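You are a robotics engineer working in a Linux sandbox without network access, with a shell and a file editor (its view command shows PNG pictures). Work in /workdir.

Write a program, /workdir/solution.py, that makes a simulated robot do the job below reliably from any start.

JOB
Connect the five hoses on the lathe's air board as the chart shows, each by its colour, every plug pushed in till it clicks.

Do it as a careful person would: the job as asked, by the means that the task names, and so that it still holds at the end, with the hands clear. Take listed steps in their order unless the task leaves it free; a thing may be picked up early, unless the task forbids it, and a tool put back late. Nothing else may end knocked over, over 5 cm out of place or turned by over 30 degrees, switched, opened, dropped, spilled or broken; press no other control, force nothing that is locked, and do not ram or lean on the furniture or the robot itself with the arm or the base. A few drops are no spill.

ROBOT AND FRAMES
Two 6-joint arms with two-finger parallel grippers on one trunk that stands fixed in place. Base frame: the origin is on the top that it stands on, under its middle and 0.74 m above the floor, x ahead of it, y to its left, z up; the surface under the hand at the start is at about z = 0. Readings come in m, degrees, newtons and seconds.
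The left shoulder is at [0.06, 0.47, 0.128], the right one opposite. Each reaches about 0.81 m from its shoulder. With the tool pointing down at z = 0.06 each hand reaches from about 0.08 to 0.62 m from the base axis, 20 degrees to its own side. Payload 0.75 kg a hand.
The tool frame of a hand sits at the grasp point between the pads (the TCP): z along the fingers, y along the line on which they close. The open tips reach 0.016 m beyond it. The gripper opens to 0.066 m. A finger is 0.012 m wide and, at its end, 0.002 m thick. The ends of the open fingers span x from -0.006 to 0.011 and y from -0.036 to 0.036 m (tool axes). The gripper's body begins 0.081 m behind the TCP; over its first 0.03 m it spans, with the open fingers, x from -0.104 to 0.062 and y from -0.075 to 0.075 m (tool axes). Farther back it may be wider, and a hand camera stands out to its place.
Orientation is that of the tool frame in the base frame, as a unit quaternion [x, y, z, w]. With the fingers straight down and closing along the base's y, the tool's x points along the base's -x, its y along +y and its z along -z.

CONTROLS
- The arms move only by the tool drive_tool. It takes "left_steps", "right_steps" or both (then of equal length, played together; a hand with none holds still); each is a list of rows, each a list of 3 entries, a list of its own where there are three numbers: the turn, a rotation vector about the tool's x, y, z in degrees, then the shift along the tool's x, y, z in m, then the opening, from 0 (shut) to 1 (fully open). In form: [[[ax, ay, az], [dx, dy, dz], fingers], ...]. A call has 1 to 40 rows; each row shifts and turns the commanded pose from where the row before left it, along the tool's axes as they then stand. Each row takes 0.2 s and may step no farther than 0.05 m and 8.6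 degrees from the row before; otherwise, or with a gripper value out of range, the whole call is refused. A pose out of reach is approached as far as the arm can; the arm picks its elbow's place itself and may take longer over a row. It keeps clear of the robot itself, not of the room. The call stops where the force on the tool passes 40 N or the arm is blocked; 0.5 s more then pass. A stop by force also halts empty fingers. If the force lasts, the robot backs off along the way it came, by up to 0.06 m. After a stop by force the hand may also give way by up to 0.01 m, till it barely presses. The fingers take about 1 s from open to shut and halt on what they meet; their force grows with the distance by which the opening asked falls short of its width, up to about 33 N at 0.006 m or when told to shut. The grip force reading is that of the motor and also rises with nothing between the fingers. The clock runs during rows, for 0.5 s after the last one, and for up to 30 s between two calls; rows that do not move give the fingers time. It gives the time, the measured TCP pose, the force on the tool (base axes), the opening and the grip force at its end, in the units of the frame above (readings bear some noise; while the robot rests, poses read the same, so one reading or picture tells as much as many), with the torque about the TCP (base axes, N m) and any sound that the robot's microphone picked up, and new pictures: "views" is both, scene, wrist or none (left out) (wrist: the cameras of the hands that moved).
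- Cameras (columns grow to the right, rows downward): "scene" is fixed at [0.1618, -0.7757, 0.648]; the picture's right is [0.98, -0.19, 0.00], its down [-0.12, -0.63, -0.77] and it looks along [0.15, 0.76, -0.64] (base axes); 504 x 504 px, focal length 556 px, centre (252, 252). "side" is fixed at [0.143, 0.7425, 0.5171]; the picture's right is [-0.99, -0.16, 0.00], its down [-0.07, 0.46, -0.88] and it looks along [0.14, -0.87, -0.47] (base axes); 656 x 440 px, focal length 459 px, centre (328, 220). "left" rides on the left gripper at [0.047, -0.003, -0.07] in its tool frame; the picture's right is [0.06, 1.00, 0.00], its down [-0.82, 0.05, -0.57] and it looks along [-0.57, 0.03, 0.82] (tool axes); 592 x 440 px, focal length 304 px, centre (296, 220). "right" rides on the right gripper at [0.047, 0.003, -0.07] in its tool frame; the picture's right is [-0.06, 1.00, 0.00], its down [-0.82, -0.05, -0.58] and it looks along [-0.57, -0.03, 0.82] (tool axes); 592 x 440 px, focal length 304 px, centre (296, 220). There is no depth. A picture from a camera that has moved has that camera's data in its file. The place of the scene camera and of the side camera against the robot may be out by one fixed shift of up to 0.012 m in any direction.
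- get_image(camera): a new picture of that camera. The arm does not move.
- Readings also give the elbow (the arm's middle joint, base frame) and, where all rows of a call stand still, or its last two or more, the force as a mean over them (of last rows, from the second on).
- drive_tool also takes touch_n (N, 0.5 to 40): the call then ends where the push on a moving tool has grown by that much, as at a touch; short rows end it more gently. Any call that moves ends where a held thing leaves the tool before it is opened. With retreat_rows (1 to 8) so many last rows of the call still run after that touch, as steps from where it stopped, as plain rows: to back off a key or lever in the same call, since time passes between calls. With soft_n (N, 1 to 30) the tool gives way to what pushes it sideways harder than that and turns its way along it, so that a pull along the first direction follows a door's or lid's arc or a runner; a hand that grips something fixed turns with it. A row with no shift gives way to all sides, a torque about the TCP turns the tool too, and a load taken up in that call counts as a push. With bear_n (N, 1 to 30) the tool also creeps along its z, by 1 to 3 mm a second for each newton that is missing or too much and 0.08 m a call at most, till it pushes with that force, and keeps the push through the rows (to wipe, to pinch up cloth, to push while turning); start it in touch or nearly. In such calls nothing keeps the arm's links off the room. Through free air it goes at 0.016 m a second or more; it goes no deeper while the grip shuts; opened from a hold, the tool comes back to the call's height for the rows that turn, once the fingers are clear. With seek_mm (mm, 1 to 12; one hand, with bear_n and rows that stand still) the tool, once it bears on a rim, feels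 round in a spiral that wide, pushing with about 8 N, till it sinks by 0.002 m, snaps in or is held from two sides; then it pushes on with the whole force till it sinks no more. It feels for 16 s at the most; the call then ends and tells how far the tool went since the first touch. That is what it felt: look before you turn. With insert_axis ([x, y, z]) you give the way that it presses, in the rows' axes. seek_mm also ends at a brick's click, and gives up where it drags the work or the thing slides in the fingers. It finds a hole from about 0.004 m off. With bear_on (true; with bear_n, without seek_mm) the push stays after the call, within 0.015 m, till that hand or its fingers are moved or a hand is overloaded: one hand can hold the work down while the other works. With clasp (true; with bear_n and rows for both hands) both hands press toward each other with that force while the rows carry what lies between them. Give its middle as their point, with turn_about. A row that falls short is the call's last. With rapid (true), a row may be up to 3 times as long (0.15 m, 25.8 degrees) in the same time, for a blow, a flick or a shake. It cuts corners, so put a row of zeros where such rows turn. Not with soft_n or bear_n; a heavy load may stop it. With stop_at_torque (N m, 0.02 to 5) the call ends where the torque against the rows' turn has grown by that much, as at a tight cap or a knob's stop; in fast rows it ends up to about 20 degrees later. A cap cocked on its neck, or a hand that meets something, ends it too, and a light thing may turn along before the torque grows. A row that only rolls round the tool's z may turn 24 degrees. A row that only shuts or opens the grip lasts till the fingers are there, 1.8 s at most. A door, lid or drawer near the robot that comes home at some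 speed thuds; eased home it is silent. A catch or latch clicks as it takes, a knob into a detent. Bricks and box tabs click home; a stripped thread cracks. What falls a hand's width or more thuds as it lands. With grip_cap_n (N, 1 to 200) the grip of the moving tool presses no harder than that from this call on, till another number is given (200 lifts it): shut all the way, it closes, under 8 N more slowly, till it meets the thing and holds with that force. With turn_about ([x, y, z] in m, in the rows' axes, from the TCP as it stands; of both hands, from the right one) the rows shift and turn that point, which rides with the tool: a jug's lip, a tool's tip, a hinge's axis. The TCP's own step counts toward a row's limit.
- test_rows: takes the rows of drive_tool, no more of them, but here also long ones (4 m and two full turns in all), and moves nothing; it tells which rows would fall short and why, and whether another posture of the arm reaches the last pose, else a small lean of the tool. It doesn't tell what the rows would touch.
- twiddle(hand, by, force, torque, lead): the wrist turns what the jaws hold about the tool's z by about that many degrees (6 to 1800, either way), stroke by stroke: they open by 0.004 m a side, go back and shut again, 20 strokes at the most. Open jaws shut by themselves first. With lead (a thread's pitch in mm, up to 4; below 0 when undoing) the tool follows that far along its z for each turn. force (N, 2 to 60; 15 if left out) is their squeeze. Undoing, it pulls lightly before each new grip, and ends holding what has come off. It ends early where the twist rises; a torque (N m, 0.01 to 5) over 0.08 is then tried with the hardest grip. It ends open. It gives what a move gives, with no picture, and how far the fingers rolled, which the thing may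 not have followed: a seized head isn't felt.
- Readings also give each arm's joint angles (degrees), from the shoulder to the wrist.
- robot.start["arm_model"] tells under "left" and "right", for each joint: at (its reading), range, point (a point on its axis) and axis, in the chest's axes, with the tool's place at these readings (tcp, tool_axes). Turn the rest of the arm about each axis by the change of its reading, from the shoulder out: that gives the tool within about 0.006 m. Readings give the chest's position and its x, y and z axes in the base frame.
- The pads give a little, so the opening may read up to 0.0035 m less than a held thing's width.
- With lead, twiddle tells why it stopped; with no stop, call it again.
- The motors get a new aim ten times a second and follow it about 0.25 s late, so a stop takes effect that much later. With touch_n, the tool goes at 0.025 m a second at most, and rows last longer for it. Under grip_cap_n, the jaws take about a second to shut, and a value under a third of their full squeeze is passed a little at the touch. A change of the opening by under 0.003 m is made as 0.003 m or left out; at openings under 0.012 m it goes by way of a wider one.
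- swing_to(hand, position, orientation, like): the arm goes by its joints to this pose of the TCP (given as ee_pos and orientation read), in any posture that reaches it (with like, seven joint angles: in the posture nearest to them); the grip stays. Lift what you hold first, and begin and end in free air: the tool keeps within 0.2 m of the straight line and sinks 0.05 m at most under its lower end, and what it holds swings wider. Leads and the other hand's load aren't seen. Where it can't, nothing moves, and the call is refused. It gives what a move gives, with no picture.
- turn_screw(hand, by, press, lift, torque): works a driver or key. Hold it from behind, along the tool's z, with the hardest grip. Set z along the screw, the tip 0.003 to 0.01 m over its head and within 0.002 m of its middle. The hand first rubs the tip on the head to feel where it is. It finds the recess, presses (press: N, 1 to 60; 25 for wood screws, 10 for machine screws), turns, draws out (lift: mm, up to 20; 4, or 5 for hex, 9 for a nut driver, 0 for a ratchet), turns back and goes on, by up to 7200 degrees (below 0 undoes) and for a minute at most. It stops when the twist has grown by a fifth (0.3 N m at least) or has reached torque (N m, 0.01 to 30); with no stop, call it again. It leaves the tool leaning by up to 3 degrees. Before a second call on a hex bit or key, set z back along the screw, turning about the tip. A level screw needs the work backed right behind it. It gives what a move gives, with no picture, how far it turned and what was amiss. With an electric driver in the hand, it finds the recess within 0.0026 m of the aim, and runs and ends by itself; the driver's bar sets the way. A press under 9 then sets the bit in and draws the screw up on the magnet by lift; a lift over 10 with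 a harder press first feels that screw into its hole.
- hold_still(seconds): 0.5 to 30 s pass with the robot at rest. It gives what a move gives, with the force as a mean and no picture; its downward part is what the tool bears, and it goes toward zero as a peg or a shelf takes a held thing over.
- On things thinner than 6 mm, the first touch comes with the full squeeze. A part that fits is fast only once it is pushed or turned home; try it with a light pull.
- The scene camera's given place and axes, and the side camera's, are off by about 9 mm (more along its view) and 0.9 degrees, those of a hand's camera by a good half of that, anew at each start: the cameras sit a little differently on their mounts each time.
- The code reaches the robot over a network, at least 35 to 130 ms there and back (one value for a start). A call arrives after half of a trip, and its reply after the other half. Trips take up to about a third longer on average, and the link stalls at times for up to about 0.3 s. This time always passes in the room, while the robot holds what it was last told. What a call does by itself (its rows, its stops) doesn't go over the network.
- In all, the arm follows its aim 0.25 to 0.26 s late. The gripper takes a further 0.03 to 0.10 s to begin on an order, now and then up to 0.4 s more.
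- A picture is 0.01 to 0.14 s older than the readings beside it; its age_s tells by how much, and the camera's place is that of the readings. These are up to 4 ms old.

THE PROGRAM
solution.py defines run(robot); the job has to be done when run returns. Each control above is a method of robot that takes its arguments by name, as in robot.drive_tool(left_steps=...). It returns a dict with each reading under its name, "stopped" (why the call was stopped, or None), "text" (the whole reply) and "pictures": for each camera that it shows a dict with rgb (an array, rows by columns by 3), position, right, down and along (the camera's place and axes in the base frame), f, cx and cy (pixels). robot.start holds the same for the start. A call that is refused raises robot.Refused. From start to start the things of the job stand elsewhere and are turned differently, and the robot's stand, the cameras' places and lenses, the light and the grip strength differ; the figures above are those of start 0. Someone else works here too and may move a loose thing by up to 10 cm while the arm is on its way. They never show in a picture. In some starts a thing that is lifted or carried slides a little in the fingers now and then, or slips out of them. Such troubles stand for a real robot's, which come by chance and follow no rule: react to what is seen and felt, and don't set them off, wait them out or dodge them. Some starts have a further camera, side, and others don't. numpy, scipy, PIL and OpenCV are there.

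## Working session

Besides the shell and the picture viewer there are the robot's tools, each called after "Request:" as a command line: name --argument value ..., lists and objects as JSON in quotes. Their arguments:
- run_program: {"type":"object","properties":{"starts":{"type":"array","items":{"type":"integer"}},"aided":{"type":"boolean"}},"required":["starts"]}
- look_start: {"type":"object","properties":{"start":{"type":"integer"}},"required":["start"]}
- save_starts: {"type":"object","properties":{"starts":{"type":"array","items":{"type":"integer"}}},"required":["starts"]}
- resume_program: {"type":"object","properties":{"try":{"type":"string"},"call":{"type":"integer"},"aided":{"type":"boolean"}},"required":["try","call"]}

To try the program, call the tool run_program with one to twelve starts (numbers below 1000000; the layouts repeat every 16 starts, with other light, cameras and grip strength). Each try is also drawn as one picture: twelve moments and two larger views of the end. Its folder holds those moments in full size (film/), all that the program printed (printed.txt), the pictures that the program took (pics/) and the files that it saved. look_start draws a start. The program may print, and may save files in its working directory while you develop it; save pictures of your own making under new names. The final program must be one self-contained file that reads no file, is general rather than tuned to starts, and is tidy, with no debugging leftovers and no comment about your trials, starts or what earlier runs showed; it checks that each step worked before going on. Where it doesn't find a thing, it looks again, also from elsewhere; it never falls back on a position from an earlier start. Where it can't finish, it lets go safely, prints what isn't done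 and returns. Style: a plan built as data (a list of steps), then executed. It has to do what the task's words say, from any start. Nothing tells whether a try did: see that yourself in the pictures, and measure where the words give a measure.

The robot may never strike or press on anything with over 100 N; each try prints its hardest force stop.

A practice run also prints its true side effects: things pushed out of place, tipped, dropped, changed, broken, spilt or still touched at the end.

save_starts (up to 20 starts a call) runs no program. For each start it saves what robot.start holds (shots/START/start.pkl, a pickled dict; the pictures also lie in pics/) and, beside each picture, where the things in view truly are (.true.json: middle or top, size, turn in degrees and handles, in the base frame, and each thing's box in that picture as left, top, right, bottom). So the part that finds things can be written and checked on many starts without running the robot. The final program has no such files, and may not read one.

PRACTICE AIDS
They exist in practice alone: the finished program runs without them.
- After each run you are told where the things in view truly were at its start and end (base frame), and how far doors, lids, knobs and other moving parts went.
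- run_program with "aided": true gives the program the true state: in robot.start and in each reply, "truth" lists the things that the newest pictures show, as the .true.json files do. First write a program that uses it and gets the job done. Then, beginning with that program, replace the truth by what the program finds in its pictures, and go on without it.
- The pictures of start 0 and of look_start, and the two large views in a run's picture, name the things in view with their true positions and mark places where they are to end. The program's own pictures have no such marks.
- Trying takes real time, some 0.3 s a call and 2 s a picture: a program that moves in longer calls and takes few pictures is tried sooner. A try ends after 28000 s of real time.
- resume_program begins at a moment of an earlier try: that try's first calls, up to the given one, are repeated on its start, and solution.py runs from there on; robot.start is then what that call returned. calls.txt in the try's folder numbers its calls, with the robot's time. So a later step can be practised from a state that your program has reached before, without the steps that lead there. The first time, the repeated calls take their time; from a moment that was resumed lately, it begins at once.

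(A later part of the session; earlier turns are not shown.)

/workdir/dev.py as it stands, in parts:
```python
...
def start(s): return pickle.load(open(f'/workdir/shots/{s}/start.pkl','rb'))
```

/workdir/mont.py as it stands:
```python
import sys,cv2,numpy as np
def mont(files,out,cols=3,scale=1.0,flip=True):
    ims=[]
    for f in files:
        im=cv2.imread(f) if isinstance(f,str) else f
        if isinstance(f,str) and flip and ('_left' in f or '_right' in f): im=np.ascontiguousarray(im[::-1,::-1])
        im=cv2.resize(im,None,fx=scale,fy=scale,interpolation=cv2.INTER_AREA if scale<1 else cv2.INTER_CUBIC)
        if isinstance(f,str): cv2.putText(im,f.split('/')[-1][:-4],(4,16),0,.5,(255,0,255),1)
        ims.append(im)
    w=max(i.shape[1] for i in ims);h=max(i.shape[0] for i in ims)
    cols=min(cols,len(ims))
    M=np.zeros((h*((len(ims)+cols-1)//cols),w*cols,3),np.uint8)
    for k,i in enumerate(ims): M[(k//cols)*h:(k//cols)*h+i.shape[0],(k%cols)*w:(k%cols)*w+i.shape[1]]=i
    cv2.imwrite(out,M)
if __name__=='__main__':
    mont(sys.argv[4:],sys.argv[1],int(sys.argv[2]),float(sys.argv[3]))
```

```bash
cd /workdir; cat > kin.py <<'E'
import numpy as np
from scipy.spatial.transform import Rotation as Rot
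np.set_printoptions(precision=4, suppress=True, linewidth=160)
def orient(yaw, tilt):
    R0=np.diag([-1.,1,-1])
    return Rot.from_euler('z',yaw,degrees=True).as_matrix()@Rot.from_euler('y',-tilt,degrees=True).as_matrix()@R0
def pose(r,h): return np.array(r[h+'_ee_pos']), Rot.from_quat(r[h+'_orientation']).as_matrix()
J6=[0,1,3,4,5,6]
class Kin:
    def __init__(s,start,h):
        m=start['arm_model'][h]; c=np.array(start['chest position']); A=np.array(start['chest axes']).T
        s.at=np.radians(m['at'])[J6]; s.pt=np.array(m['point'])[J6]@A.T+c; s.ax=np.array(m['axis'])[J6]@A.T
        s.ax/=np.linalg.norm(s.ax,axis=1)[:,None]
        s.p0=A@np.array(m['tcp'])+c; s.R0=Rot.from_matrix(A@np.array(m['tool_axes']).T).as_matrix(); s.rng=np.radians(m['range'])[J6]
    def fk(s,q):
        R=np.eye(3);t=np.zeros(3);P=[];Ax=[]
        for j in range(6):
            P.append(R@s.pt[j]+t);Ax.append(R@s.ax[j])
            Rj=Rot.from_rotvec(s.ax[j]*(q[j]-s.at[j])).as_matrix()
            t=t+R@(s.pt[j]-Rj@s.pt[j]);R=R@Rj
        p=R@s.p0+t;Ax=np.array(Ax)
        return p,R@s.R0,np.vstack([np.cross(Ax,p-np.array(P)).T,Ax.T])
    def ik(s,p,R,q):
        q=np.array(q,float)
        for i in range(50):
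            p1,R1,J=s.fk(q);e=np.r_[p-p1,Rot.from_matrix(R@R1.T).as_rotvec()]
            if np.abs(e).max()<1e-7: break
            d=np.linalg.solve(J.T@J+1e-7*np.eye(6),J.T@e); q+=d*min(1,.3/np.abs(d).max())
        return q
def qof(r,h): return np.radians(r[h+'_joint angles'])[J6]
def rows(p0,R0,p1,R1,g,n=None,step=0.03):
    rv=Rot.from_matrix(R0.T@R1).as_rotvec()
    if n is None: n=int(max(1,np.ceil(np.linalg.norm(p1-p0)/step),np.ceil(np.degrees(np.linalg.norm(rv))/7)))
    out=[];R=R0
    for i in range(n):
        out.append([list(np.degrees(rv/n)),list(R.T@(p1-p0)/n),g]); R=R@Rot.from_rotvec(rv/n).as_matrix()
    return out
E
cat > solution.py <<'E'
import sys,pickle; sys.path.insert(0,'/workdir')
from kin import *
def run(robot):
    r=robot.start; log=[]; rng=np.random.default_rng(0)
    K={h:Kin(r,h) for h in('left','right')}
    cmd={h:pose(r,h) for h in K}
    def go(T,still=0,**k):
        nonlocal r
        n=max(len(rows(*cmd[h],*T[h],1)) for h in T)
        a={h+'_steps':rows(*cmd[h],*T[h],1,n=n)+[[[0,0,0],[0,0,0],1]]*still for h in T}
        r=robot.drive_tool(**a,**k); cmd.update(T); log.append((dict(cmd),{k:v for k,v in r.items() if k!='pictures'}))
        if r['stopped']: print(r['stopped'])
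    for L,R_ in (([0.33,0.02,0.09],[0.33,-0.3,0.09]),([0.33,0.25,0.09],[0.33,-0.1,0.09])):
        T={'left':(np.array(L),orient(0,25)),'right':(np.array(R_),orient(0,25))}
        go(T,views='wrist')
        q0={h:K[h].ik(*T[h],qof(r,h)) for h in K}
        for i in range(22):
            go({h:K[h].fk(q0[h]+np.radians(rng.uniform(-1,1,6)*[1.5,1.5,2,4,4,4]))[:2] for h in K},still=2*(i%2),views='wrist' if i%4==0 else 'none')
    pickle.dump((robot.start['arm_model'],log),open('log.pkl','wb'))
E
```

```text
(no output)
```

Request:
run_program --starts '[0,3,21]'

```text
start 0: the program ran to its end; ended at 55 s after 46 calls; force stops 0; side effects: none; picture: runs/005_start0/film.png
truly, at the start (base frame, m): blue hose middle [0.181, 0.119, 0.004]; blue hose plug middle [0.181, 0.29, 0.007], turned -127.0 degrees; blue hose plug middle [0.181, -0.052, 0.007], turned -114.0 degrees; yellow hose middle [0.293, 0.143, 0.004]; yellow hose plug middle [0.313, 0.312, 0.007], turned -128.0 degrees; yellow hose plug middle [0.273, -0.027, 0.007], turned -132.0 degrees; white hose middle [0.345, -0.07, 0.004]; white hose plug middle [0.306, 0.096, 0.007], turned -110.0 degrees; white hose plug middle [0.385, -0.237, 0.007], turned -108.0 degrees; red hose middle [0.179, -0.213, 0.004]; red hose plug middle [0.139, -0.047, 0.007], turned -115.0 degrees; red hose plug middle [0.219, -0.379, 0.007], turned -105.0 degrees; green hose middle [0.263, -0.239, 0.004]; green hose plug middle [0.233, -0.07, 0.007], turned -114.0 degrees; green hose plug middle [0.293, -0.407, 0.007], turned -112.0 degrees; hose chart middle [0.644, -0.06, 0.193], turned -90.0 degrees
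truly, at the end (base frame, m): blue hose middle [0.181, 0.119, 0.004]; blue hose plug middle [0.181, 0.29, 0.007], turned -127.0 degrees; blue hose plug middle [0.181, -0.052, 0.007], turned -114.0 degrees; yellow hose middle [0.293, 0.143, 0.004]; yellow hose plug middle [0.313, 0.312, 0.007], turned -128.0 degrees; yellow hose plug middle [0.273, -0.027, 0.007], turned -132.0 degrees; white hose middle [0.345, -0.07, 0.004]; white hose plug middle [0.306, 0.096, 0.007], turned -110.0 degrees; white hose plug middle [0.385, -0.237, 0.007], turned -108.0 degrees; red hose middle [0.179, -0.213, 0.004]; red hose plug middle [0.139, -0.047, 0.007], turned -115.0 degrees; red hose plug middle [0.219, -0.379, 0.007], turned -105.0 degrees; green hose middle [0.263, -0.239, 0.004]; green hose plug middle [0.233, -0.07, 0.007], turned -114.0 degrees; green hose plug middle [0.293, -0.407, 0.007], turned -112.0 degrees; hose chart middle [0.644, -0.06, 0.193], turned -90.0 degrees

start 3: the program ran to its end; ended at 56 s after 46 calls; force stops 0; side effects: none; picture: runs/005_start3/film.png
truly, at the start (base frame, m): blue hose middle [0.201, 0.141, 0.004]; blue hose plug middle [0.238, 0.308, 0.007], turned -140.0 degrees; blue hose plug middle [0.162, -0.026, 0.007], turned -127.0 degrees; yellow hose middle [0.371, 0.041, 0.004]; yellow hose plug middle [0.379, 0.212, 0.007], turned -123.0 degrees; yellow hose plug middle [0.364, -0.13, 0.007], turned -127.0 degrees; white hose middle [0.315, -0.05, 0.004]; white hose plug middle [0.327, 0.121, 0.007], turned -128.0 degrees; white hose plug middle [0.302, -0.22, 0.007], turned -126.0 degrees; red hose middle [0.227, -0.269, 0.004]; red hose plug middle [0.234, -0.098, 0.007], turned -131.0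 degrees; red hose plug middle [0.22, -0.44, 0.007], turned -121.0 degrees; green hose middle [0.306, -0.319, 0.004]; green hose plug middle [0.274, -0.151, 0.007], turned -113.0 degrees; green hose plug middle [0.337, -0.487, 0.007], turned -111.0 degrees; hose chart middle [0.644, -0.06, 0.193], turned -90.0 degrees
truly, at the end (base frame, m): blue hose middle [0.201, 0.141, 0.004]; blue hose plug middle [0.238, 0.308, 0.007], turned -140.0 degrees; blue hose plug middle [0.162, -0.026, 0.007], turned -127.0 degrees; yellow hose middle [0.371, 0.041, 0.004]; yellow hose plug middle [0.379, 0.212, 0.007], turned -123.0 degrees; yellow hose plug middle [0.364, -0.13, 0.007], turned -127.0 degrees; white hose middle [0.315, -0.05, 0.004]; white hose plug middle [0.327, 0.121, 0.007], turned -128.0 degrees; white hose plug middle [0.302, -0.22, 0.007], turned -126.0 degrees; red hose middle [0.227, -0.269, 0.004]; red hose plug middle [0.234, -0.098, 0.007], turned -131.0 degrees; red hose plug middle [0.22, -0.44, 0.007], turned -121.0 degrees; green hose middle [0.306, -0.319, 0.004]; green hose plug middle [0.274, -0.151, 0.007], turned -113.0 degrees; green hose plug middle [0.337, -0.487, 0.007], turned -111.0 degrees; hose chart middle [0.644, -0.06, 0.193], turned -90.0 degrees

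start 21: the program ran to its end; ended at 52 s after 46 calls; force stops 0; side effects: none; picture: runs/005_start21/film.png
truly, at the start (base frame, m): blue hose middle [0.126, 0.055, 0.005]; blue hose plug middle [0.068, 0.216, 0.008], turned 20.0 degrees; blue hose plug middle [0.188, -0.104, 0.008], turned -163.0 degrees; yellow hose middle [0.328, 0.215, 0.004]; yellow hose plug middle [0.373, 0.38, 0.007], turned -135.0 degrees; yellow hose plug middle [0.282, 0.051, 0.007], turned -139.0 degrees; white hose middle [0.375, 0.032, 0.004]; white hose plug middle [0.348, 0.201, 0.007], turned -124.0 degrees; white hose plug middle [0.399, -0.137, 0.007], turned -124.0 degrees; red hose middle [0.167, -0.173, 0.004]; red hose plug middle [0.188, -0.004, 0.007], turned -128.0 degrees; red hose plug middle [0.145, -0.343, 0.007], turned -123.0 degrees; green hose middle [0.313, -0.187, 0.004]; green hose plug middle [0.362, -0.023, 0.007], turned -141.0 degrees; green hose plug middle [0.265, -0.351, 0.007], turned -134.0 degrees; hose chart middle [0.644, -0.06, 0.193], turned -90.0 degrees
truly, at the end (base frame, m): blue hose middle [0.126, 0.055, 0.005]; blue hose plug middle [0.068, 0.216, 0.008], turned 20.0 degrees; blue hose plug middle [0.188, -0.104, 0.008], turned -163.0 degrees; yellow hose middle [0.328, 0.215, 0.004]; yellow hose plug middle [0.373, 0.38, 0.007], turned -135.0 degrees; yellow hose plug middle [0.282, 0.051, 0.007], turned -139.0 degrees; white hose middle [0.375, 0.032, 0.004]; white hose plug middle [0.348, 0.201, 0.007], turned -124.0 degrees; white hose plug middle [0.399, -0.137, 0.007], turned -124.0 degrees; red hose middle [0.167, -0.173, 0.004]; red hose plug middle [0.188, -0.004, 0.007], turned -128.0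 degrees; red hose plug middle [0.145, -0.343, 0.007], turned -123.0 degrees; green hose middle [0.313, -0.187, 0.004]; green hose plug middle [0.362, -0.023, 0.007], turned -141.0 degrees; green hose plug middle [0.265, -0.351, 0.007], turned -134.0 degrees; hose chart middle [0.644, -0.06, 0.193], turned -90.0 degrees
```

```bash
cd /workdir; cat > anj.py <<'E'
from kin import *
import pickle,cv2
M=np.full((6*130,12*150,3),255,np.uint8)
for si,s in enumerate((0,3,21)):
  am,L=pickle.load(open(f'runs/005_start{s}/log.pkl','rb'))
  st=dict(L[0][1]);st['arm_model']=am
  for hi,h in enumerate(('left','right')):
    K=Kin(st,h)
    Q=np.array([K.ik(*pose(r,h),qof(r,h)) for c,r in L]);C=np.array([K.ik(*c[h],qof(r,h)) for c,r in L])
    Qr=np.array([qof(r,h) for c,r in L])
    tau=np.array([K.fk(q)[2].T@np.r_[r[h+'_force'],r[h+'_torque']] for q,(c,r) in zip(Q,L)])
    E=np.degrees(C-Q);D=np.degrees(np.diff(Q,axis=0,prepend=Q[:1]))
    print(s,h,'ik-read',np.degrees(Q-Qr).mean(0).round(2),np.degrees(Q-Qr).std(0).round(2))
    for j in range(6):
        k=np.polyfit(E[:,j],tau[:,j],1);res=tau[:,j]-np.polyval(k,E[:,j])
        o=''
        for g in range(2):
            sl=slice(g*23+1,g*23+23);e=E[sl,j];d=D[sl,j]
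            o+=' | +%.2f(%.2f) %.2f(%.2f)'%(e[d>.15].mean(),e[d>.15].std(),e[d<-.15].mean(),e[d<-.15].std())
            for a,b in zip(d,e): cv2.circle(M,(int((si*4+hi*2+g)*150+75+np.clip(a*25,-70,70)),int(j*130+65-b*28)),2,(0,0,255),-1)
            cv2.line(M,((si*4+hi*2+g)*150+5,j*130+65),((si*4+hi*2+g)*150+145,j*130+65),0);cv2.line(M,((si*4+hi*2+g)*150+75,j*130+5),((si*4+hi*2+g)*150+75,j*130+125),0)
        print('  j',j,'tau/deg %.3f off %.2f res(deg) %.2f'%(k[0],k[1],res.std()/abs(k[0])),o)
cv2.imwrite('v/a.png',M)
E
python3 anj.py
```

```text
0 left ik-read [-0.   -0.01  0.02 -0.01  0.    0.01] [0.03 0.04 0.06 0.07 0.07 0.08]
  j 0 tau/deg -0.450 off -0.03 res(deg) 1.20  | +0.05(0.06) -0.22(0.08) | +0.19(0.06) -0.06(0.10)
  j 1 tau/deg -0.938 off 0.21 res(deg) 1.18  | +0.30(0.34) -1.60(0.05) | +0.87(0.10) -0.64(0.11)
  j 2 tau/deg -4.878 off 0.21 res(deg) 0.25  | +0.46(0.16) -0.26(0.16) | +0.29(0.14) -0.44(0.16)
  j 3 tau/deg -0.177 off 0.00 res(deg) 1.72  | +0.31(0.22) -0.21(0.12) | +-0.30(0.20) -0.56(0.19)
  j 4 tau/deg 0.092 off -0.01 res(deg) 13.66  | +0.10(0.17) -0.36(0.18) | +0.39(0.26) -0.06(0.25)
  j 5 tau/deg -0.034 off 0.01 res(deg) 1.46  | +0.06(0.18) -0.18(0.17) | +0.37(0.18) 0.06(0.25)
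0 right ik-read [ 0.04  0.01 -0.03 -0.01  0.03  0.03] [0.05 0.03 0.05 0.09 0.08 0.1 ]
  j 0 tau/deg -0.899 off -0.00 res(deg) 0.62  | +0.17(0.14) -0.12(0.14) | +0.16(0.04) -0.17(0.08)
  j 1 tau/deg -0.896 off 0.17 res(deg) 1.46  | +0.76(0.10) -0.74(0.07) | +0.49(0.14) -1.34(0.09)
  j 2 tau/deg -5.312 off -0.18 res(deg) 0.19  | +0.41(0.10) -0.55(0.09) | +0.51(0.16) -0.66(0.18)
  j 3 tau/deg -0.102 off 0.01 res(deg) 3.35  | +0.14(0.17) -0.33(0.19) | +0.24(0.13) -0.12(0.20)
  j 4 tau/deg 0.134 off -0.09 res(deg) 10.76  | +0.17(0.21) -0.30(0.20) | +0.19(0.16) -0.53(0.18)
  j 5 tau/deg -0.050 off 0.00 res(deg) 1.21  | +0.10(0.17) -0.14(0.34) | +0.18(0.16) -0.21(0.18)
3 left ik-read [ 0.01 -0.04  0.04 -0.01  0.02  0.03] [0.03 0.05 0.06 0.06 0.07 0.07]
  j 0 tau/deg -1.612 off -0.05 res(deg) 0.34  | +0.10(0.05) -0.12(0.09) | +0.10(0.14) -0.14(0.15)
  j 1 tau/deg -0.895 off 0.26 res(deg) 1.21  | +0.79(0.14) nan(nan) | +1.11(0.04) -0.76(0.15)
  j 2 tau/deg -4.690 off 0.01 res(deg) 0.31  | +0.29(0.25) -0.22(0.15) | +0.28(0.23) -0.50(0.19)
  j 3 tau/deg -0.204 off -0.02 res(deg) 1.57  | +0.10(0.07) -0.30(0.16) | +-0.33(0.16) -0.81(0.16)
  j 4 tau/deg 0.253 off 0.06 res(deg) 5.25  | +0.04(0.21) -0.43(0.19) | +0.32(0.23) -0.21(0.23)
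  j 5 tau/deg -0.034 off 0.01 res(deg) 1.66  | +0.22(0.18) -0.33(0.14) | +0.18(0.24) 0.03(0.31)
3 right ik-read [ 0.02 -0.04  0.03 -0.    0.01  0.02] [0.05 0.05 0.06 0.07 0.08 0.09]
  j 0 tau/deg -0.917 off 0.13 res(deg) 0.57  | +0.25(0.16) -0.11(0.15) | +0.12(0.10) -0.18(0.08)
  j 1 tau/deg -0.870 off 0.19 res(deg) 1.33  | +0.82(0.07) -0.77(0.10) | +0.49(0.20) -1.45(0.18)
  j 2 tau/deg -4.929 off -0.91 res(deg) 0.28  | +0.29(0.15) -0.64(0.11) | +0.31(0.24) -0.60(0.22)
  j 3 tau/deg -0.075 off 0.01 res(deg) 4.52  | +-0.11(0.26) -0.39(0.33) | +0.27(0.19) -0.20(0.19)
  j 4 tau/deg -0.090 off -0.22 res(deg) 15.52  | +0.33(0.20) -0.11(0.20) | +0.22(0.18) -0.24(0.22)
  j 5 tau/deg -0.011 off -0.00 res(deg) 5.26  | +0.37(0.27) -0.12(0.34) | +0.15(0.23) -0.21(0.26)
21 left ik-read [-0.02 -0.04  0.01  0.    0.02 -0.02] [0.04 0.04 0.06 0.06 0.05 0.09]
  j 0 tau/deg -1.006 off 0.10 res(deg) 0.47  | +0.13(0.07) -0.12(0.09) | +0.29(0.13) 0.04(0.11)
  j 1 tau/deg -0.841 off 0.43 res(deg) 1.44  | +0.84(0.01) nan(nan) | +1.11(0.04) -0.43(0.15)
  j 2 tau/deg -3.483 off -0.21 res(deg) 0.45  | +0.39(0.38) -0.30(0.28) | +0.06(0.09) -0.62(0.16)
  j 3 tau/deg -0.059 off 0.04 res(deg) 5.59  | +0.22(0.23) -0.20(0.16) | +-0.33(0.29) -0.71(0.23)
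  j 4 tau/deg 0.125 off -0.06 res(deg) 10.47  | +0.08(0.22) -0.43(0.19) | +0.43(0.28) -0.13(0.19)
  j 5 tau/deg -0.056 off 0.01 res(deg) 0.94  | +0.11(0.25) -0.18(0.23) | +0.59(0.32) 0.13(0.33)
21 right ik-read [ 0.    0.   -0.05  0.02  0.03 -0.02] [0.05 0.05 0.06 0.07 0.07 0.09]
  j 0 tau/deg -0.990 off -0.09 res(deg) 0.58  | +0.02(0.14) -0.20(0.11) | +0.08(0.07) -0.20(0.08)
  j 1 tau/deg -0.945 off 0.19 res(deg) 1.31  | +0.84(0.12) -0.72(0.11) | +0.48(0.13) -1.53(0.12)
  j 2 tau/deg -5.434 off -0.07 res(deg) 0.21  | +0.39(0.19) -0.44(0.27) | +0.46(0.08) -0.45(0.28)
  j 3 tau/deg -0.037 off 0.02 res(deg) 9.71  | +0.26(0.24) -0.06(0.17) | +0.39(0.15) 0.01(0.15)
  j 4 tau/deg 0.372 off 0.07 res(deg) 3.84  | +0.05(0.23) -0.47(0.25) | +-0.05(0.15) -0.67(0.14)
  j 5 tau/deg -0.036 off -0.02 res(deg) 1.47  | +-0.06(0.16) -0.37(0.21) | +0.08(0.25) -0.28(0.22)/workdir/anj.py:19: RuntimeWarning: Mean of empty slice.
  o+=' | +%.2f(%.2f) %.2f(%.2f)'%(e[d>.15].mean(),e[d>.15].std(),e[d<-.15].mean(),e[d<-.15].std())
numpy/_core/_methods.py:144: RuntimeWarning: invalid value encountered in scalar divide
  ret = ret.dtype.type(ret / rcount)
numpy/_core/_methods.py:222: RuntimeWarning: Degrees of freedom <= 0 for slice
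  ret = _var(a, axis=axis, dtype=dtype, out=out, ddof=ddof,
numpy/_core/_methods.py:180: RuntimeWarning: invalid value encountered in divide
  arrmean = um.true_divide(arrmean, div, out=arrmean,
numpy/_core/_methods.py:214: RuntimeWarning: invalid value encountered in scalar divide
  ret = ret.dtype.type(ret / rcount)
```

View /workdir/v/a.png

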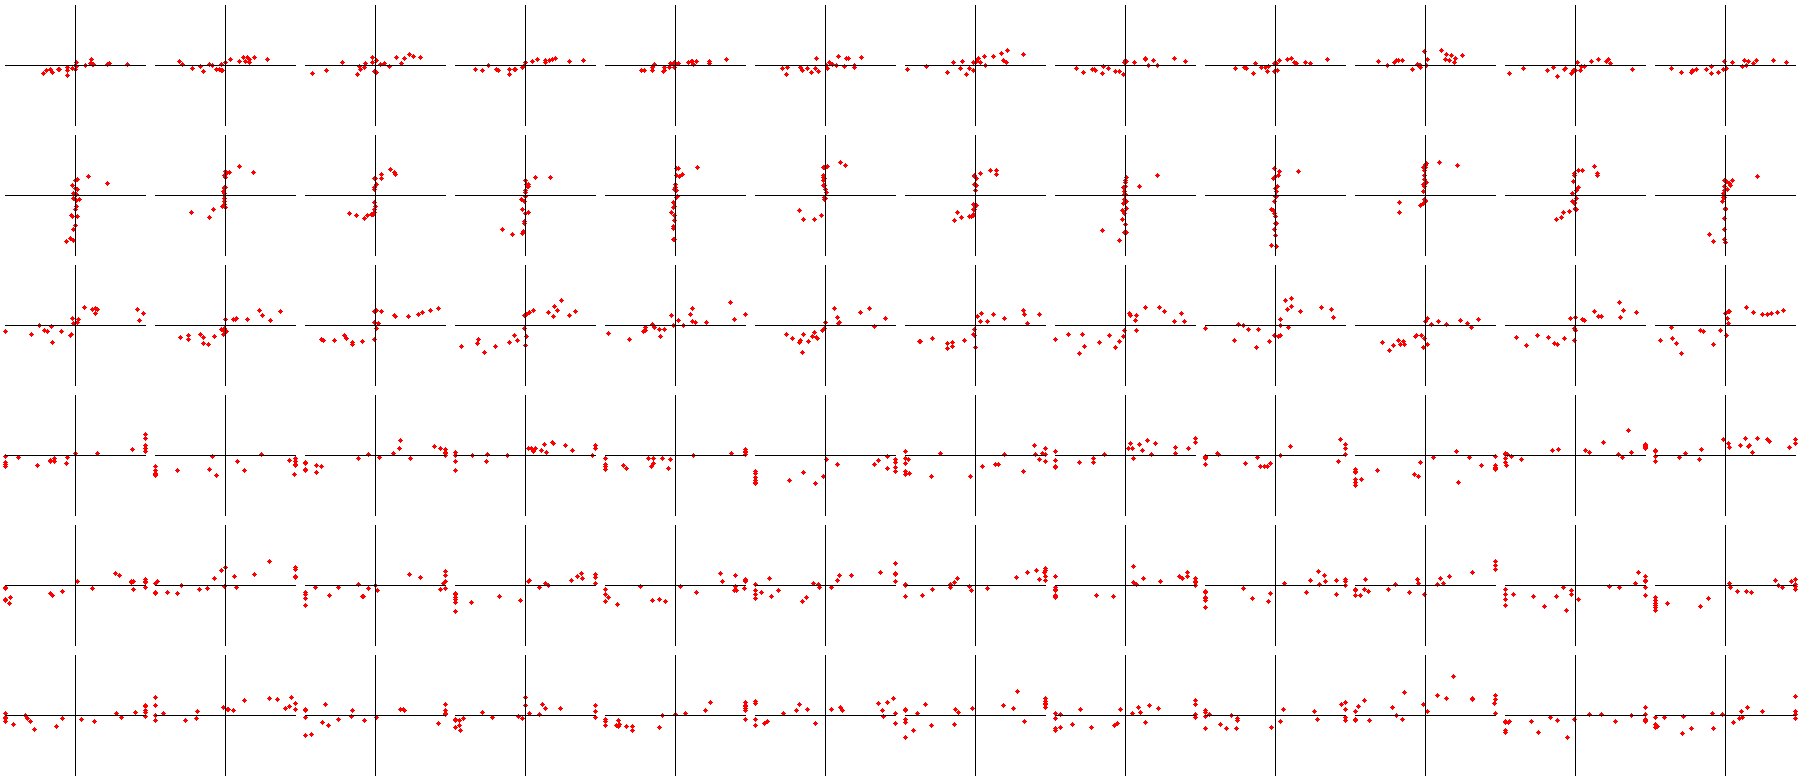

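```bash
cd /workdir; cat > solution.py <<'E'
import sys,pickle; sys.path.insert(0,'/workdir')
from kin import *
def run(robot):
    r=robot.start; log=[]; h='left'
    def show():
        extra={k:v for k,v in r.items() if k not in robot.start and 'allow' not in k and 'stop' not in k and 'right' not in k and 'mean' not in k}
        t=[(t['centre'],t['yaw'],t['tilt']) for t in r.get('truth',[]) if t['name']=='yellow hose plug' and t['centre'][0]>.35]
        print(len(log),np.array(r[h+'_ee_pos']),(r['stopped'] or '')[:50],r.get(h+'_mean force'),*t,extra); log.append(r)
    def step(d,g=0,n=1,views='wrist',**k):
        nonlocal r
        R=pose(r,h)[1]
        r=robot.drive_tool(left_steps=[[[0,0,0],list(R.T@d/n),g]]*n+[[[0,0,0],[0,0,0],g]]*2,views=views,**k);show()
    def go(p,R,g=1.0,views='wrist'):
        nonlocal r
        r=robot.drive_tool(left_steps=rows(*pose(r,h),np.array(p),R,g),views=views);show()
    for i in range(16):
        step(np.array([0.0012,0,0]))
        if r['stopped']: break
    step(np.array([-0.004,0,0]),0.4)
    step(np.array([-0.02,0,0.08]),0.4,n=4)
    go([0.37,0.12,0.17],orient(-60,20))
    go([0.385,0.09,0.09],orient(-70,20))
    go([0.385,0.07,0.12],orient(-80,0))
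    go([0.40,0.03,0.16],orient(-20,-25))
    pickle.dump(log,open('log.pkl','wb'))
E
```

```text
(no output)
```

Request:
resume_program --try "003_start0" --call 24 --aided true

```text
start 0: the program ran to its end; ended at 81 s after 22 calls; force stops 1, the hardest at 40 N; side effects: none; picture: runs/006_start0/film.png
truly, at the start (base frame, m): blue hose middle [0.181, 0.119, 0.004]; blue hose plug middle [0.181, 0.29, 0.007], turned -127.0 degrees; blue hose plug middle [0.181, -0.052, 0.007], turned -114.0 degrees; yellow hose middle [0.293, 0.143, 0.004]; yellow hose plug middle [0.313, 0.312, 0.007], turned -128.0 degrees; yellow hose plug middle [0.273, -0.027, 0.007], turned -132.0 degrees; white hose middle [0.345, -0.07, 0.004]; white hose plug middle [0.306, 0.096, 0.007], turned -110.0 degrees; white hose plug middle [0.385, -0.237, 0.007], turned -108.0 degrees; red hose middle [0.179, -0.213, 0.004]; red hose plug middle [0.139, -0.047, 0.007], turned -115.0 degrees; red hose plug middle [0.219, -0.379, 0.007], turned -105.0 degrees; green hose middle [0.263, -0.239, 0.004]; green hose plug middle [0.233, -0.07, 0.007], turned -114.0 degrees; green hose plug middle [0.293, -0.407, 0.007], turned -112.0 degrees; hose chart middle [0.644, -0.06, 0.193], turned -90.0 degrees
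truly, at the end (base frame, m): blue hose middle [0.181, 0.119, 0.004]; blue hose plug middle [0.181, 0.29, 0.008], turned -172.0 degrees; blue hose plug middle [0.181, -0.052, 0.008], turned -9.0 degrees; yellow hose middle [0.277, 0.099, 0.019]; yellow hose plug middle [0.194, 0.24, 0.008], turned -162.0 degrees; yellow hose plug middle [0.414, 0.025, 0.046], turned -46.0 degrees; white hose middle [0.345, -0.07, 0.004]; white hose plug middle [0.306, 0.096, 0.007], turned -110.0 degrees; white hose plug middle [0.385, -0.237, 0.007], turned -108.0 degrees; red hose middle [0.253, -0.204, 0.007]; red hose plug middle [0.127, -0.093, 0.008], turned -124.0 degrees; red hose plug middle [0.406, -0.276, 0.008], turned 173.0 degrees; green hose middle [0.263, -0.238, 0.004]; green hose plug middle [0.233, -0.07, 0.008], turned -12.0 degrees; green hose plug middle [0.293, -0.407, 0.008], turned -147.0 degrees; hose chart middle [0.644, -0.06, 0.193], turned -90.0 degrees
0 [0.3953 0.0187 0.0604]  [-7.75, 12.58, 0.09] ([0.409, 0.025, 0.046], -171.0, 89) {}
1 [0.3957 0.0186 0.0604]  [-8.47, 13.57, -0.05] ([0.409, 0.025, 0.046], -167.0, 89) {}
2 [0.3967 0.0188 0.0603]  [-10.9, 16.32, 1.07] ([0.41, 0.025, 0.046], -163.0, 89) {}
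3 [0.397  0.0187 0.0603]  [-11.76, 17.51, 1.09] ([0.41, 0.025, 0.046], -162.0, 89) {}
4 [0.3973 0.0181 0.0602]  [-12.4, 15.8, 1.97] ([0.411, 0.024, 0.046], -163.0, 89) {}
5 [0.3975 0.0181 0.0603]  [-14.46, 18.5, 1.47] ([0.411, 0.024, 0.046], -167.0, 89) {}
6 [0.3981 0.0182 0.0602]  [-15.52, 20.0, 2.08] ([0.411, 0.024, 0.046], -161.0, 89) {}
7 [0.3982 0.018  0.0602]  [-17.32, 21.81, 2.06] ([0.411, 0.024, 0.046], -162.0, 89) {}
8 [0.4    0.0183 0.0602]  [-14.14, 16.62, 2.12] ([0.413, 0.024, 0.046], -163.0, 89) {}
9 [0.4003 0.0183 0.0602]  [-13.97, 15.99, 3.1] ([0.413, 0.024, 0.046], -160.0, 89) {}
10 [0.4004 0.0183 0.06  ]  [-18.24, 21.7, 2.84] ([0.414, 0.024, 0.046], -156.0, 89) {}
11 [0.4005 0.0182 0.0599]  [-19.53, 23.12, 3.14] ([0.414, 0.024, 0.046], -125.0, 90) {}
12 [0.4008 0.018  0.0595]  [-21.01, 23.67, 3.65] ([0.414, 0.024, 0.046], -65.0, 90) {}
13 [0.4008 0.0179 0.0594]  [-19.94, 20.77, 4.55] ([0.414, 0.024, 0.046], -60.0, 91) {}
14 [0.4009 0.0179 0.0594]  [-24.56, 27.07, 4.63] ([0.414, 0.024, 0.046], -59.0, 91) {}
15 [0.401  0.0178 0.0593]  [-26.65, 28.96, 5.05] ([0.414, 0.024, 0.046], -57.0, 91) {}
16 [0.4126 0.0184 0.0601]  [1.93, -3.27, 3.04] ([0.414, 0.025, 0.046], -46.0, 91) {}
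17 [0.392  0.0198 0.119 ]  [0.63, 0.23, -5.94] ([0.414, 0.025, 0.046], -46.0, 91) {}
18 [0.3704 0.1167 0.1774]  None ([0.414, 0.025, 0.046], -46.0, 91) {}
19 [0.3817 0.0939 0.1026]  None ([0.414, 0.025, 0.046], -46.0, 91) {}
20 [0.3876 0.0695 0.1184]  None ([0.414, 0.025, 0.046], -46.0, 91) {}
21 [0.3923 0.051  0.1353]  None ([0.414, 0.025, 0.046], -46.0, 91) {'left hand out of reach, approached as far as the arm can': 'row 5 (row 5: the arm is stretched; short by 0.006 m and 6.0 degrees)'}
```

```bash
cd /workdir/runs/006_start0/pics; ls *.png | tr '\n' ' '; cd /workdir; python3 - <<'E'
import cv2,numpy as np,glob
from mont import mont
F=sorted(glob.glob('runs/006_start0/pics/*left.png'))
def crop(f,x,y,w,h,s):
    im=cv2.imread(f)[::-1,::-1]
    return cv2.resize(np.ascontiguousarray(im[y:y+h,x:x+w]),None,fx=s,fy=s,interpolation=cv2.INTER_CUBIC)
mont([F[-5],F[-4],F[-3],F[-2],crop('runs/003_start0/pics/025_left.png',200,160,197,146,3),crop('runs/003_start0/pics/024_left.png',200,160,197,146,3)],'v/a.png',3)
E
```

```text
031_left.png 031_scene.png 032_left.png 033_left.png 034_left.png 035_left.png 036_left.png 038_left.png 039_left.png 040_left.png 041_left.png 042_left.png 044_left.png 045_left.png 046_left.png 047_left.png 048_left.png 050_left.png 051_left.png 052_left.png 053_left.png 055_left.png 056_left.png 057_left.png 
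```

View /workdir/v/a.png

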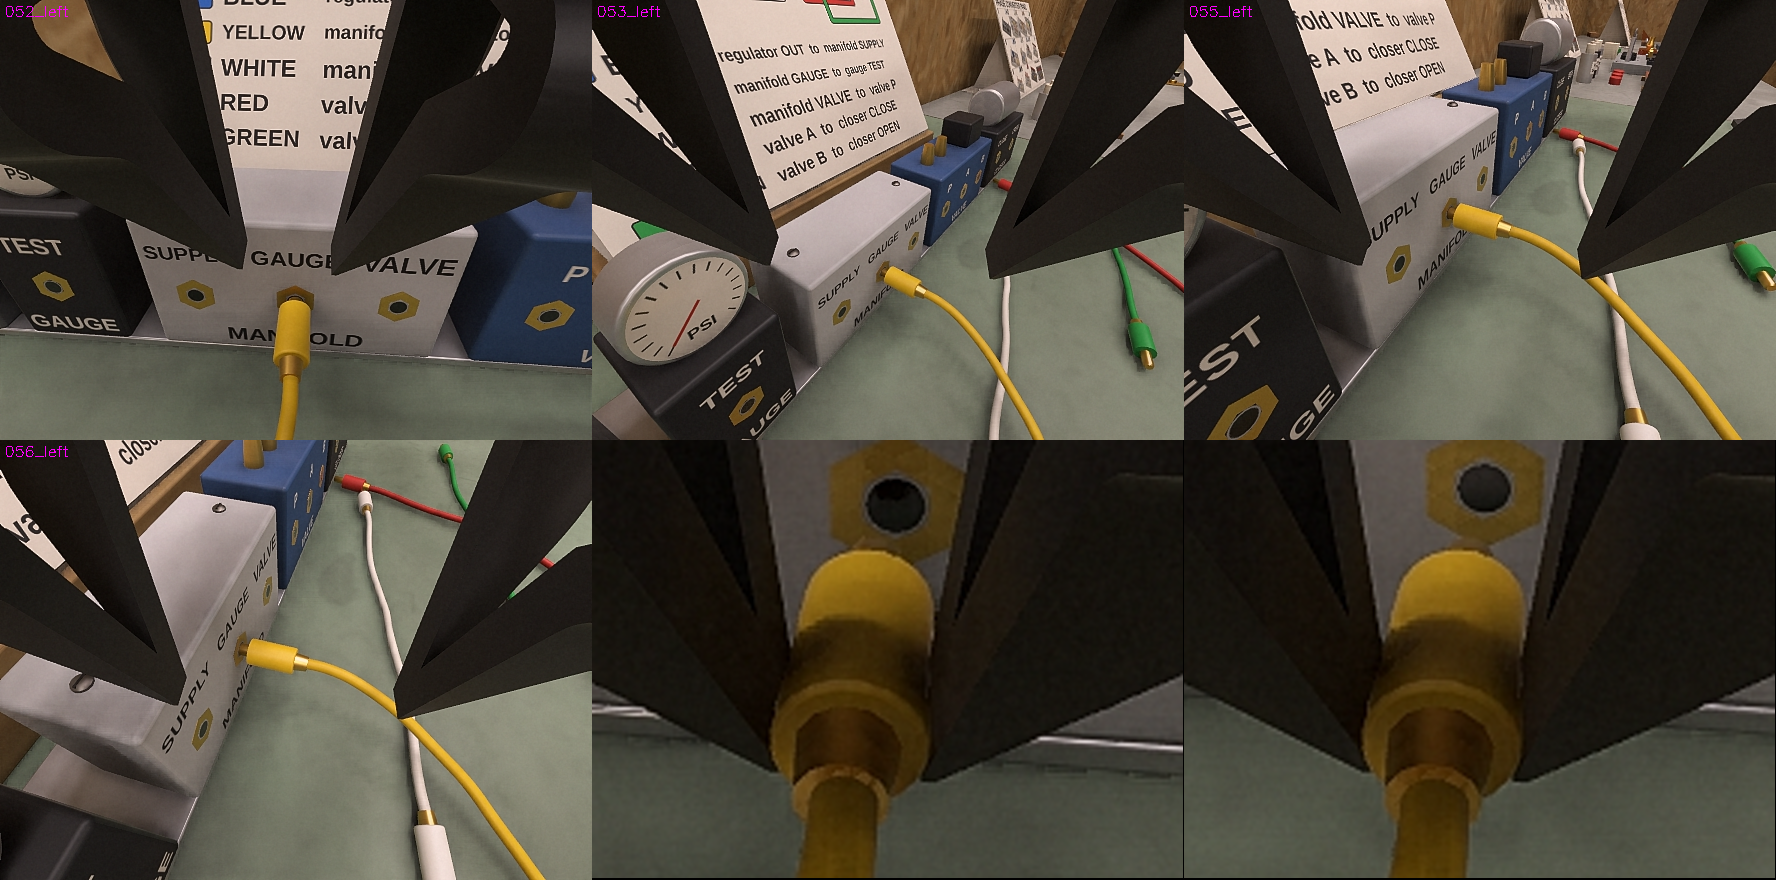

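```bash
cd /workdir; cat > solution.py <<'E'
import sys,pickle; sys.path.insert(0,'/workdir')
from kin import *
def run(robot):
    r=robot.start; log=[]; h='left'
    def show():
        extra={k:v for k,v in r.items() if k not in robot.start and 'allow' not in k and 'stop' not in k and 'right' not in k and 'mean' not in k}
        t=[(t['centre'],t['yaw'],t['tilt']) for t in r.get('truth',[]) if t['name']=='yellow hose plug' and t['centre'][0]>.35]
        print(len(log),np.array(r[h+'_ee_pos']),(r['stopped'] or '')[:50],r.get(h+'_mean force'),r[h+'_finger_gap'],*t,extra); log.append(r)
    def step(d,g=0,n=1,views='wrist',**k):
        nonlocal r
        R=pose(r,h)[1]
        r=robot.drive_tool(left_steps=[[[0,0,0],list(R.T@d/n),g]]*n+[[[0,0,0],[0,0,0],g]]*2,views=views,**k);show()
    # shallow insertion only, then let go
    step(np.array([0.0024,0,0]))
    step(np.array([0.0,0,0]),0.35)
    step(np.array([0.0,0,0]),0.35)
    step(np.array([0.0,0,0]),0.35)
    pickle.dump(log,open('log.pkl','wb'))
E
python3 -c "
import cv2
im=cv2.imread('runs/006_start0/film.png');print(im.shape);h=im.shape[0];cv2.imwrite('v/a.png',im[int(h*.55):])"
```

```text
(1000, 1280, 3)
```

Request:
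resume_program --try "003_start0" --call 24 --aided true

```text
start 0: the program ran to its end; ended at 57 s after 4 calls; force stops 0; side effects: none; picture: runs/007_start0/film.png
truly, at the start (base frame, m): blue hose middle [0.181, 0.119, 0.004]; blue hose plug middle [0.181, 0.29, 0.007], turned -127.0 degrees; blue hose plug middle [0.181, -0.052, 0.007], turned -114.0 degrees; yellow hose middle [0.293, 0.143, 0.004]; yellow hose plug middle [0.313, 0.312, 0.007], turned -128.0 degrees; yellow hose plug middle [0.273, -0.027, 0.007], turned -132.0 degrees; white hose middle [0.345, -0.07, 0.004]; white hose plug middle [0.306, 0.096, 0.007], turned -110.0 degrees; white hose plug middle [0.385, -0.237, 0.007], turned -108.0 degrees; red hose middle [0.179, -0.213, 0.004]; red hose plug middle [0.139, -0.047, 0.007], turned -115.0 degrees; red hose plug middle [0.219, -0.379, 0.007], turned -105.0 degrees; green hose middle [0.263, -0.239, 0.004]; green hose plug middle [0.233, -0.07, 0.007], turned -114.0 degrees; green hose plug middle [0.293, -0.407, 0.007], turned -112.0 degrees; hose chart middle [0.644, -0.06, 0.193], turned -90.0 degrees
truly, at the end (base frame, m): blue hose middle [0.181, 0.119, 0.004]; blue hose plug middle [0.181, 0.29, 0.008], turned -177.0 degrees; blue hose plug middle [0.181, -0.052, 0.008], turned -4.0 degrees; yellow hose middle [0.271, 0.106, 0.01]; yellow hose plug middle [0.194, 0.249, 0.007], turned -130.0 degrees; yellow hose plug middle [0.408, 0.027, 0.039], turned -30.0 degrees; white hose middle [0.345, -0.07, 0.004]; white hose plug middle [0.306, 0.096, 0.007], turned -132.0 degrees; white hose plug middle [0.385, -0.237, 0.007], turned -132.0 degrees; red hose middle [0.253, -0.204, 0.007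]; red hose plug middle [0.127, -0.093, 0.008], turned -124.0 degrees; red hose plug middle [0.406, -0.276, 0.008], turned 173.0 degrees; green hose middle [0.263, -0.238, 0.004]; green hose plug middle [0.233, -0.07, 0.008], turned -12.0 degrees; green hose plug middle [0.293, -0.407, 0.008], turned -147.0 degrees; hose chart middle [0.644, -0.06, 0.193], turned -90.0 degrees
0 [0.3956 0.0187 0.0605]  [-8.47, 12.82, 0.22] 0.0135 ([0.409, 0.025, 0.046], -170.0, 89) {}
1 [0.3957 0.0187 0.0606]  [-0.01, 0.89, -0.72] 0.0235 ([0.408, 0.027, 0.039], -30.0, 105) {}
2 [0.3956 0.0187 0.0606]  [-0.25, 1.01, -0.67] 0.0235 ([0.408, 0.027, 0.039], -30.0, 105) {}
3 [0.3956 0.0187 0.0606]  [-0.18, 0.81, -0.7] 0.0235 ([0.408, 0.027, 0.039], -30.0, 105) {}
```

View /workdir/v/a.png

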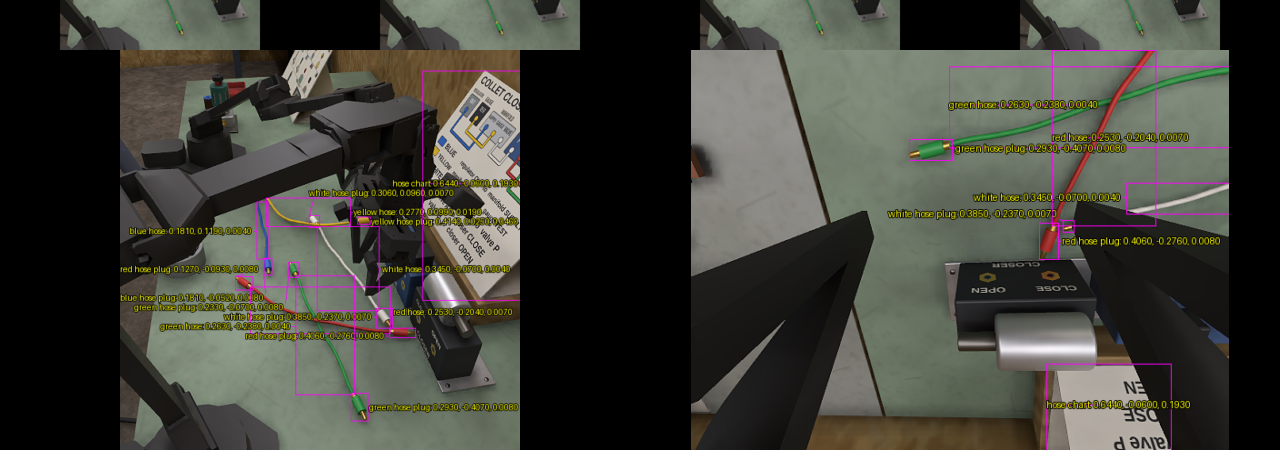

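```bash
cd /workdir; python3 - <<'E'
s=open('solution.py').read()
i=s.index("    # shallow")
open('exp_head.py','w').write(s[:i])
s=s[:i]+'''    for k in range(7):
        step(np.array([0.0012,0,0]),views='none')
    step(np.array([0.0,0,0]))
    step(np.array([-0.004,0,0]),0.35)
    step(np.array([0.0,0,0]),0.35)
'''
open('solution.py','w').write(s)
E
```

```text
(no output)
```

Request:
resume_program --try "003_start0" --call 24 --aided true

```text
start 0: the program ran to its end; ended at 64 s after 10 calls; force stops 0; side effects: none; picture: runs/008_start0/film.png
truly, at the start (base frame, m): blue hose middle [0.181, 0.119, 0.004]; blue hose plug middle [0.181, 0.29, 0.007], turned -127.0 degrees; blue hose plug middle [0.181, -0.052, 0.007], turned -114.0 degrees; yellow hose middle [0.293, 0.143, 0.004]; yellow hose plug middle [0.313, 0.312, 0.007], turned -128.0 degrees; yellow hose plug middle [0.273, -0.027, 0.007], turned -132.0 degrees; white hose middle [0.345, -0.07, 0.004]; white hose plug middle [0.306, 0.096, 0.007], turned -110.0 degrees; white hose plug middle [0.385, -0.237, 0.007], turned -108.0 degrees; red hose middle [0.179, -0.213, 0.004]; red hose plug middle [0.139, -0.047, 0.007], turned -115.0 degrees; red hose plug middle [0.219, -0.379, 0.007], turned -105.0 degrees; green hose middle [0.263, -0.239, 0.004]; green hose plug middle [0.233, -0.07, 0.007], turned -114.0 degrees; green hose plug middle [0.293, -0.407, 0.007], turned -112.0 degrees; hose chart middle [0.644, -0.06, 0.193], turned -90.0 degrees
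truly, at the end (base frame, m): blue hose middle [0.181, 0.119, 0.004]; blue hose plug middle [0.181, 0.29, 0.007], turned -145.0 degrees; blue hose plug middle [0.181, -0.052, 0.008], turned -18.0 degrees; yellow hose middle [0.276, 0.104, 0.017]; yellow hose plug middle [0.195, 0.246, 0.008], turned -161.0 degrees; yellow hose plug middle [0.411, 0.026, 0.045], turned -13.0 degrees; white hose middle [0.345, -0.07, 0.004]; white hose plug middle [0.306, 0.096, 0.007], turned -110.0 degrees; white hose plug middle [0.385, -0.237, 0.007], turned -108.0 degrees; red hose middle [0.253, -0.204, 0.007]; red hose plug middle [0.127, -0.093, 0.008], turned -124.0 degrees; red hose plug middle [0.406, -0.276, 0.008], turned 173.0 degrees; green hose middle [0.263, -0.238, 0.004]; green hose plug middle [0.233, -0.07, 0.008], turned -12.0 degrees; green hose plug middle [0.293, -0.407, 0.008], turned -147.0 degrees; hose chart middle [0.644, -0.06, 0.193], turned -90.0 degrees
0 [0.3953 0.0187 0.0604]  [-7.76, 12.6, 0.09] 0.0135 ([0.409, 0.025, 0.046], -171.0, 89) {}
1 [0.3957 0.0186 0.0604]  [-9.09, 13.77, -0.51] 0.0135 ([0.409, 0.025, 0.046], -167.0, 89) {}
2 [0.3962 0.0186 0.0602]  [-10.84, 16.43, 0.8] 0.0135 ([0.41, 0.025, 0.046], -163.0, 89) {}
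3 [0.3965 0.0185 0.0602]  [-11.42, 17.6, 1.0] 0.0135 ([0.41, 0.025, 0.046], -162.0, 89) {}
4 [0.3974 0.0182 0.06  ]  [-12.48, 15.8, 2.07] 0.0135 ([0.411, 0.024, 0.046], -163.0, 89) {}
5 [0.3976 0.0182 0.0601]  [-14.36, 18.91, 1.29] 0.0135 ([0.411, 0.024, 0.046], -167.0, 89) {}
6 [0.398  0.0181 0.0601]  [-15.64, 20.27, 2.45] 0.0135 ([0.411, 0.024, 0.046], -161.0, 89) {}
7 [0.398  0.0181 0.0601]  [-15.52, 19.41, 2.63] 0.0135 ([0.411, 0.024, 0.046], -160.0, 89) {}
8 [0.4016 0.0184 0.0605]  [-0.46, 0.11, 2.73] 0.0235 ([0.411, 0.026, 0.045], -13.0, 93) {}
9 [0.4015 0.0184 0.0602]  [0.7, -0.86, 2.79] 0.0235 ([0.411, 0.026, 0.045], -13.0, 93) {}
```

```bash
cd /workdir; cp exp_head.py solution.py; cat >> solution.py <<'E'
    step(np.array([-0.030,0,-0.001]),0.35,n=2)
    step(np.array([0.0,0,0]),0.14)
    for k in range(16):
        step(np.array([0.003,0,0]),0.14)
        if r['stopped']: break
    R=pose(r,h)[1]
    r=robot.drive_tool(left_steps=[[[0,0,0],list(R.T@[0.035,0,0]),0.14],[[0,0,0],list(R.T@[-0.035,0,0]),0.14]],views='wrist');show();print(r['text'][-300:])
    step(np.array([-0.004,0,0]),0.35)
E
```

```text
(no output)
```

Request:
resume_program --try "003_start0" --call 26 --aided true

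```text
start 0: the program ran to its end; ended at 75 s after 16 calls; force stops 3, the hardest at 40 N; side effects: none; picture: runs/009_start0/film.png
truly, at the start (base frame, m): blue hose middle [0.181, 0.119, 0.004]; blue hose plug middle [0.181, 0.29, 0.007], turned -127.0 degrees; blue hose plug middle [0.181, -0.052, 0.007], turned -114.0 degrees; yellow hose middle [0.293, 0.143, 0.004]; yellow hose plug middle [0.313, 0.312, 0.007], turned -128.0 degrees; yellow hose plug middle [0.273, -0.027, 0.007], turned -132.0 degrees; white hose middle [0.345, -0.07, 0.004]; white hose plug middle [0.306, 0.096, 0.007], turned -110.0 degrees; white hose plug middle [0.385, -0.237, 0.007], turned -108.0 degrees; red hose middle [0.179, -0.213, 0.004]; red hose plug middle [0.139, -0.047, 0.007], turned -115.0 degrees; red hose plug middle [0.219, -0.379, 0.007], turned -105.0 degrees; green hose middle [0.263, -0.239, 0.004]; green hose plug middle [0.233, -0.07, 0.007], turned -114.0 degrees; green hose plug middle [0.293, -0.407, 0.007], turned -112.0 degrees; hose chart middle [0.644, -0.06, 0.193], turned -90.0 degrees
truly, at the end (base frame, m): blue hose middle [0.181, 0.119, 0.004]; blue hose plug middle [0.181, 0.29, 0.008], turned -171.0 degrees; blue hose plug middle [0.181, -0.052, 0.008], turned -8.0 degrees; yellow hose middle [0.278, 0.101, 0.02]; yellow hose plug middle [0.195, 0.243, 0.008], turned -161.0 degrees; yellow hose plug middle [0.414, 0.025, 0.046], turned -57.0 degrees; white hose middle [0.345, -0.07, 0.004]; white hose plug middle [0.306, 0.096, 0.007], turned -110.0 degrees; white hose plug middle [0.385, -0.237, 0.007], turned -108.0 degrees; red hose middle [0.253, -0.204, 0.007]; red hose plug middle [0.127, -0.093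, 0.008], turned -124.0 degrees; red hose plug middle [0.406, -0.276, 0.008], turned 173.0 degrees; green hose middle [0.263, -0.238, 0.004]; green hose plug middle [0.233, -0.07, 0.008], turned -12.0 degrees; green hose plug middle [0.293, -0.407, 0.008], turned -147.0 degrees; hose chart middle [0.644, -0.06, 0.193], turned -90.0 degrees
0 [0.372  0.0197 0.0463]  [8.13, -15.9, -1.87] 0.0235 ([0.414, 0.025, 0.046], -60.0, 91) {}
1 [0.3719 0.0196 0.0467]  [7.11, -12.84, -2.38] 0.0092 ([0.414, 0.025, 0.046], -58.0, 91) {}
2 [0.3719 0.0198 0.0471]  [-0.69, 0.69, -4.52] 0.0092 ([0.414, 0.025, 0.046], -58.0, 91) {}
3 [0.3758 0.0195 0.0498]  [-1.57, 1.91, -4.4] 0.0092 ([0.414, 0.025, 0.046], -57.0, 91) {}
4 [0.379  0.0188 0.0527]  [-3.47, 6.17, -3.43] 0.0092 ([0.414, 0.025, 0.046], -57.0, 91) {}
5 [0.3822 0.0191 0.0547]  [-4.37, 7.33, -2.89] 0.0092 ([0.414, 0.025, 0.046], -56.0, 91) {}
6 [0.3854 0.0187 0.0576]  [-5.14, 9.12, -2.61] 0.0092 ([0.414, 0.025, 0.046], -55.0, 91) {}
7 [0.3864 0.0179 0.0597]  [-7.95, 12.86, -0.25] 0.0095 ([0.414, 0.025, 0.046], -83.0, 90) {}
8 [0.3872 0.0176 0.0608]  [-11.43, 16.5, -1.93] 0.0095 ([0.414, 0.024, 0.046], -104.0, 90) {}
9 [0.3874 0.017  0.0603]  [-14.5, 18.46, -1.17] 0.01 ([0.414, 0.024, 0.046], -84.0, 90) {}
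10 [0.3877 0.0163 0.0598]  [-18.11, 20.98, 0.13] 0.0103 ([0.414, 0.024, 0.046], -66.0, 91) {}
11 [0.3878 0.016  0.0597]  [-19.49, 20.57, 1.55] 0.0105 ([0.414, 0.024, 0.046], -63.0, 91) {}
12 [0.3879 0.0158 0.0597]  [-24.58, 26.15, 2.45] 0.011 ([0.414, 0.024, 0.046], -65.0, 91) {}
13 [0.3879 0.0162 0.0597] stopped in row 3 (left hand): the force on the too [-27.47, 29.1, 3.92] 0.0097 ([0.414, 0.024, 0.046], -66.0, 91) {}
14 [0.3882 0.0163 0.0589] stopped in row 2 (left hand): the force on the too None 0.0097 ([0.414, 0.024, 0.046], -67.0, 91) {}

chest position: [0.0, -0.0001, 0.1279]
chest axes: [[1.0, 0.0, 0.0], [0.0, 1.0, 0.0], [0.0, 0.0, 1.0]]
stops so far: 4, the hardest at 40 N
stopped in row 2 (left hand): the force on the tool passed its limit at 40 N (the readings are from after the stop); the commanded pose is now the measured one
15 [0.3855 0.0157 0.0548]  [6.76, -10.94, 0.9] 0.0227 ([0.414, 0.025, 0.046], -57.0, 91) {}
```

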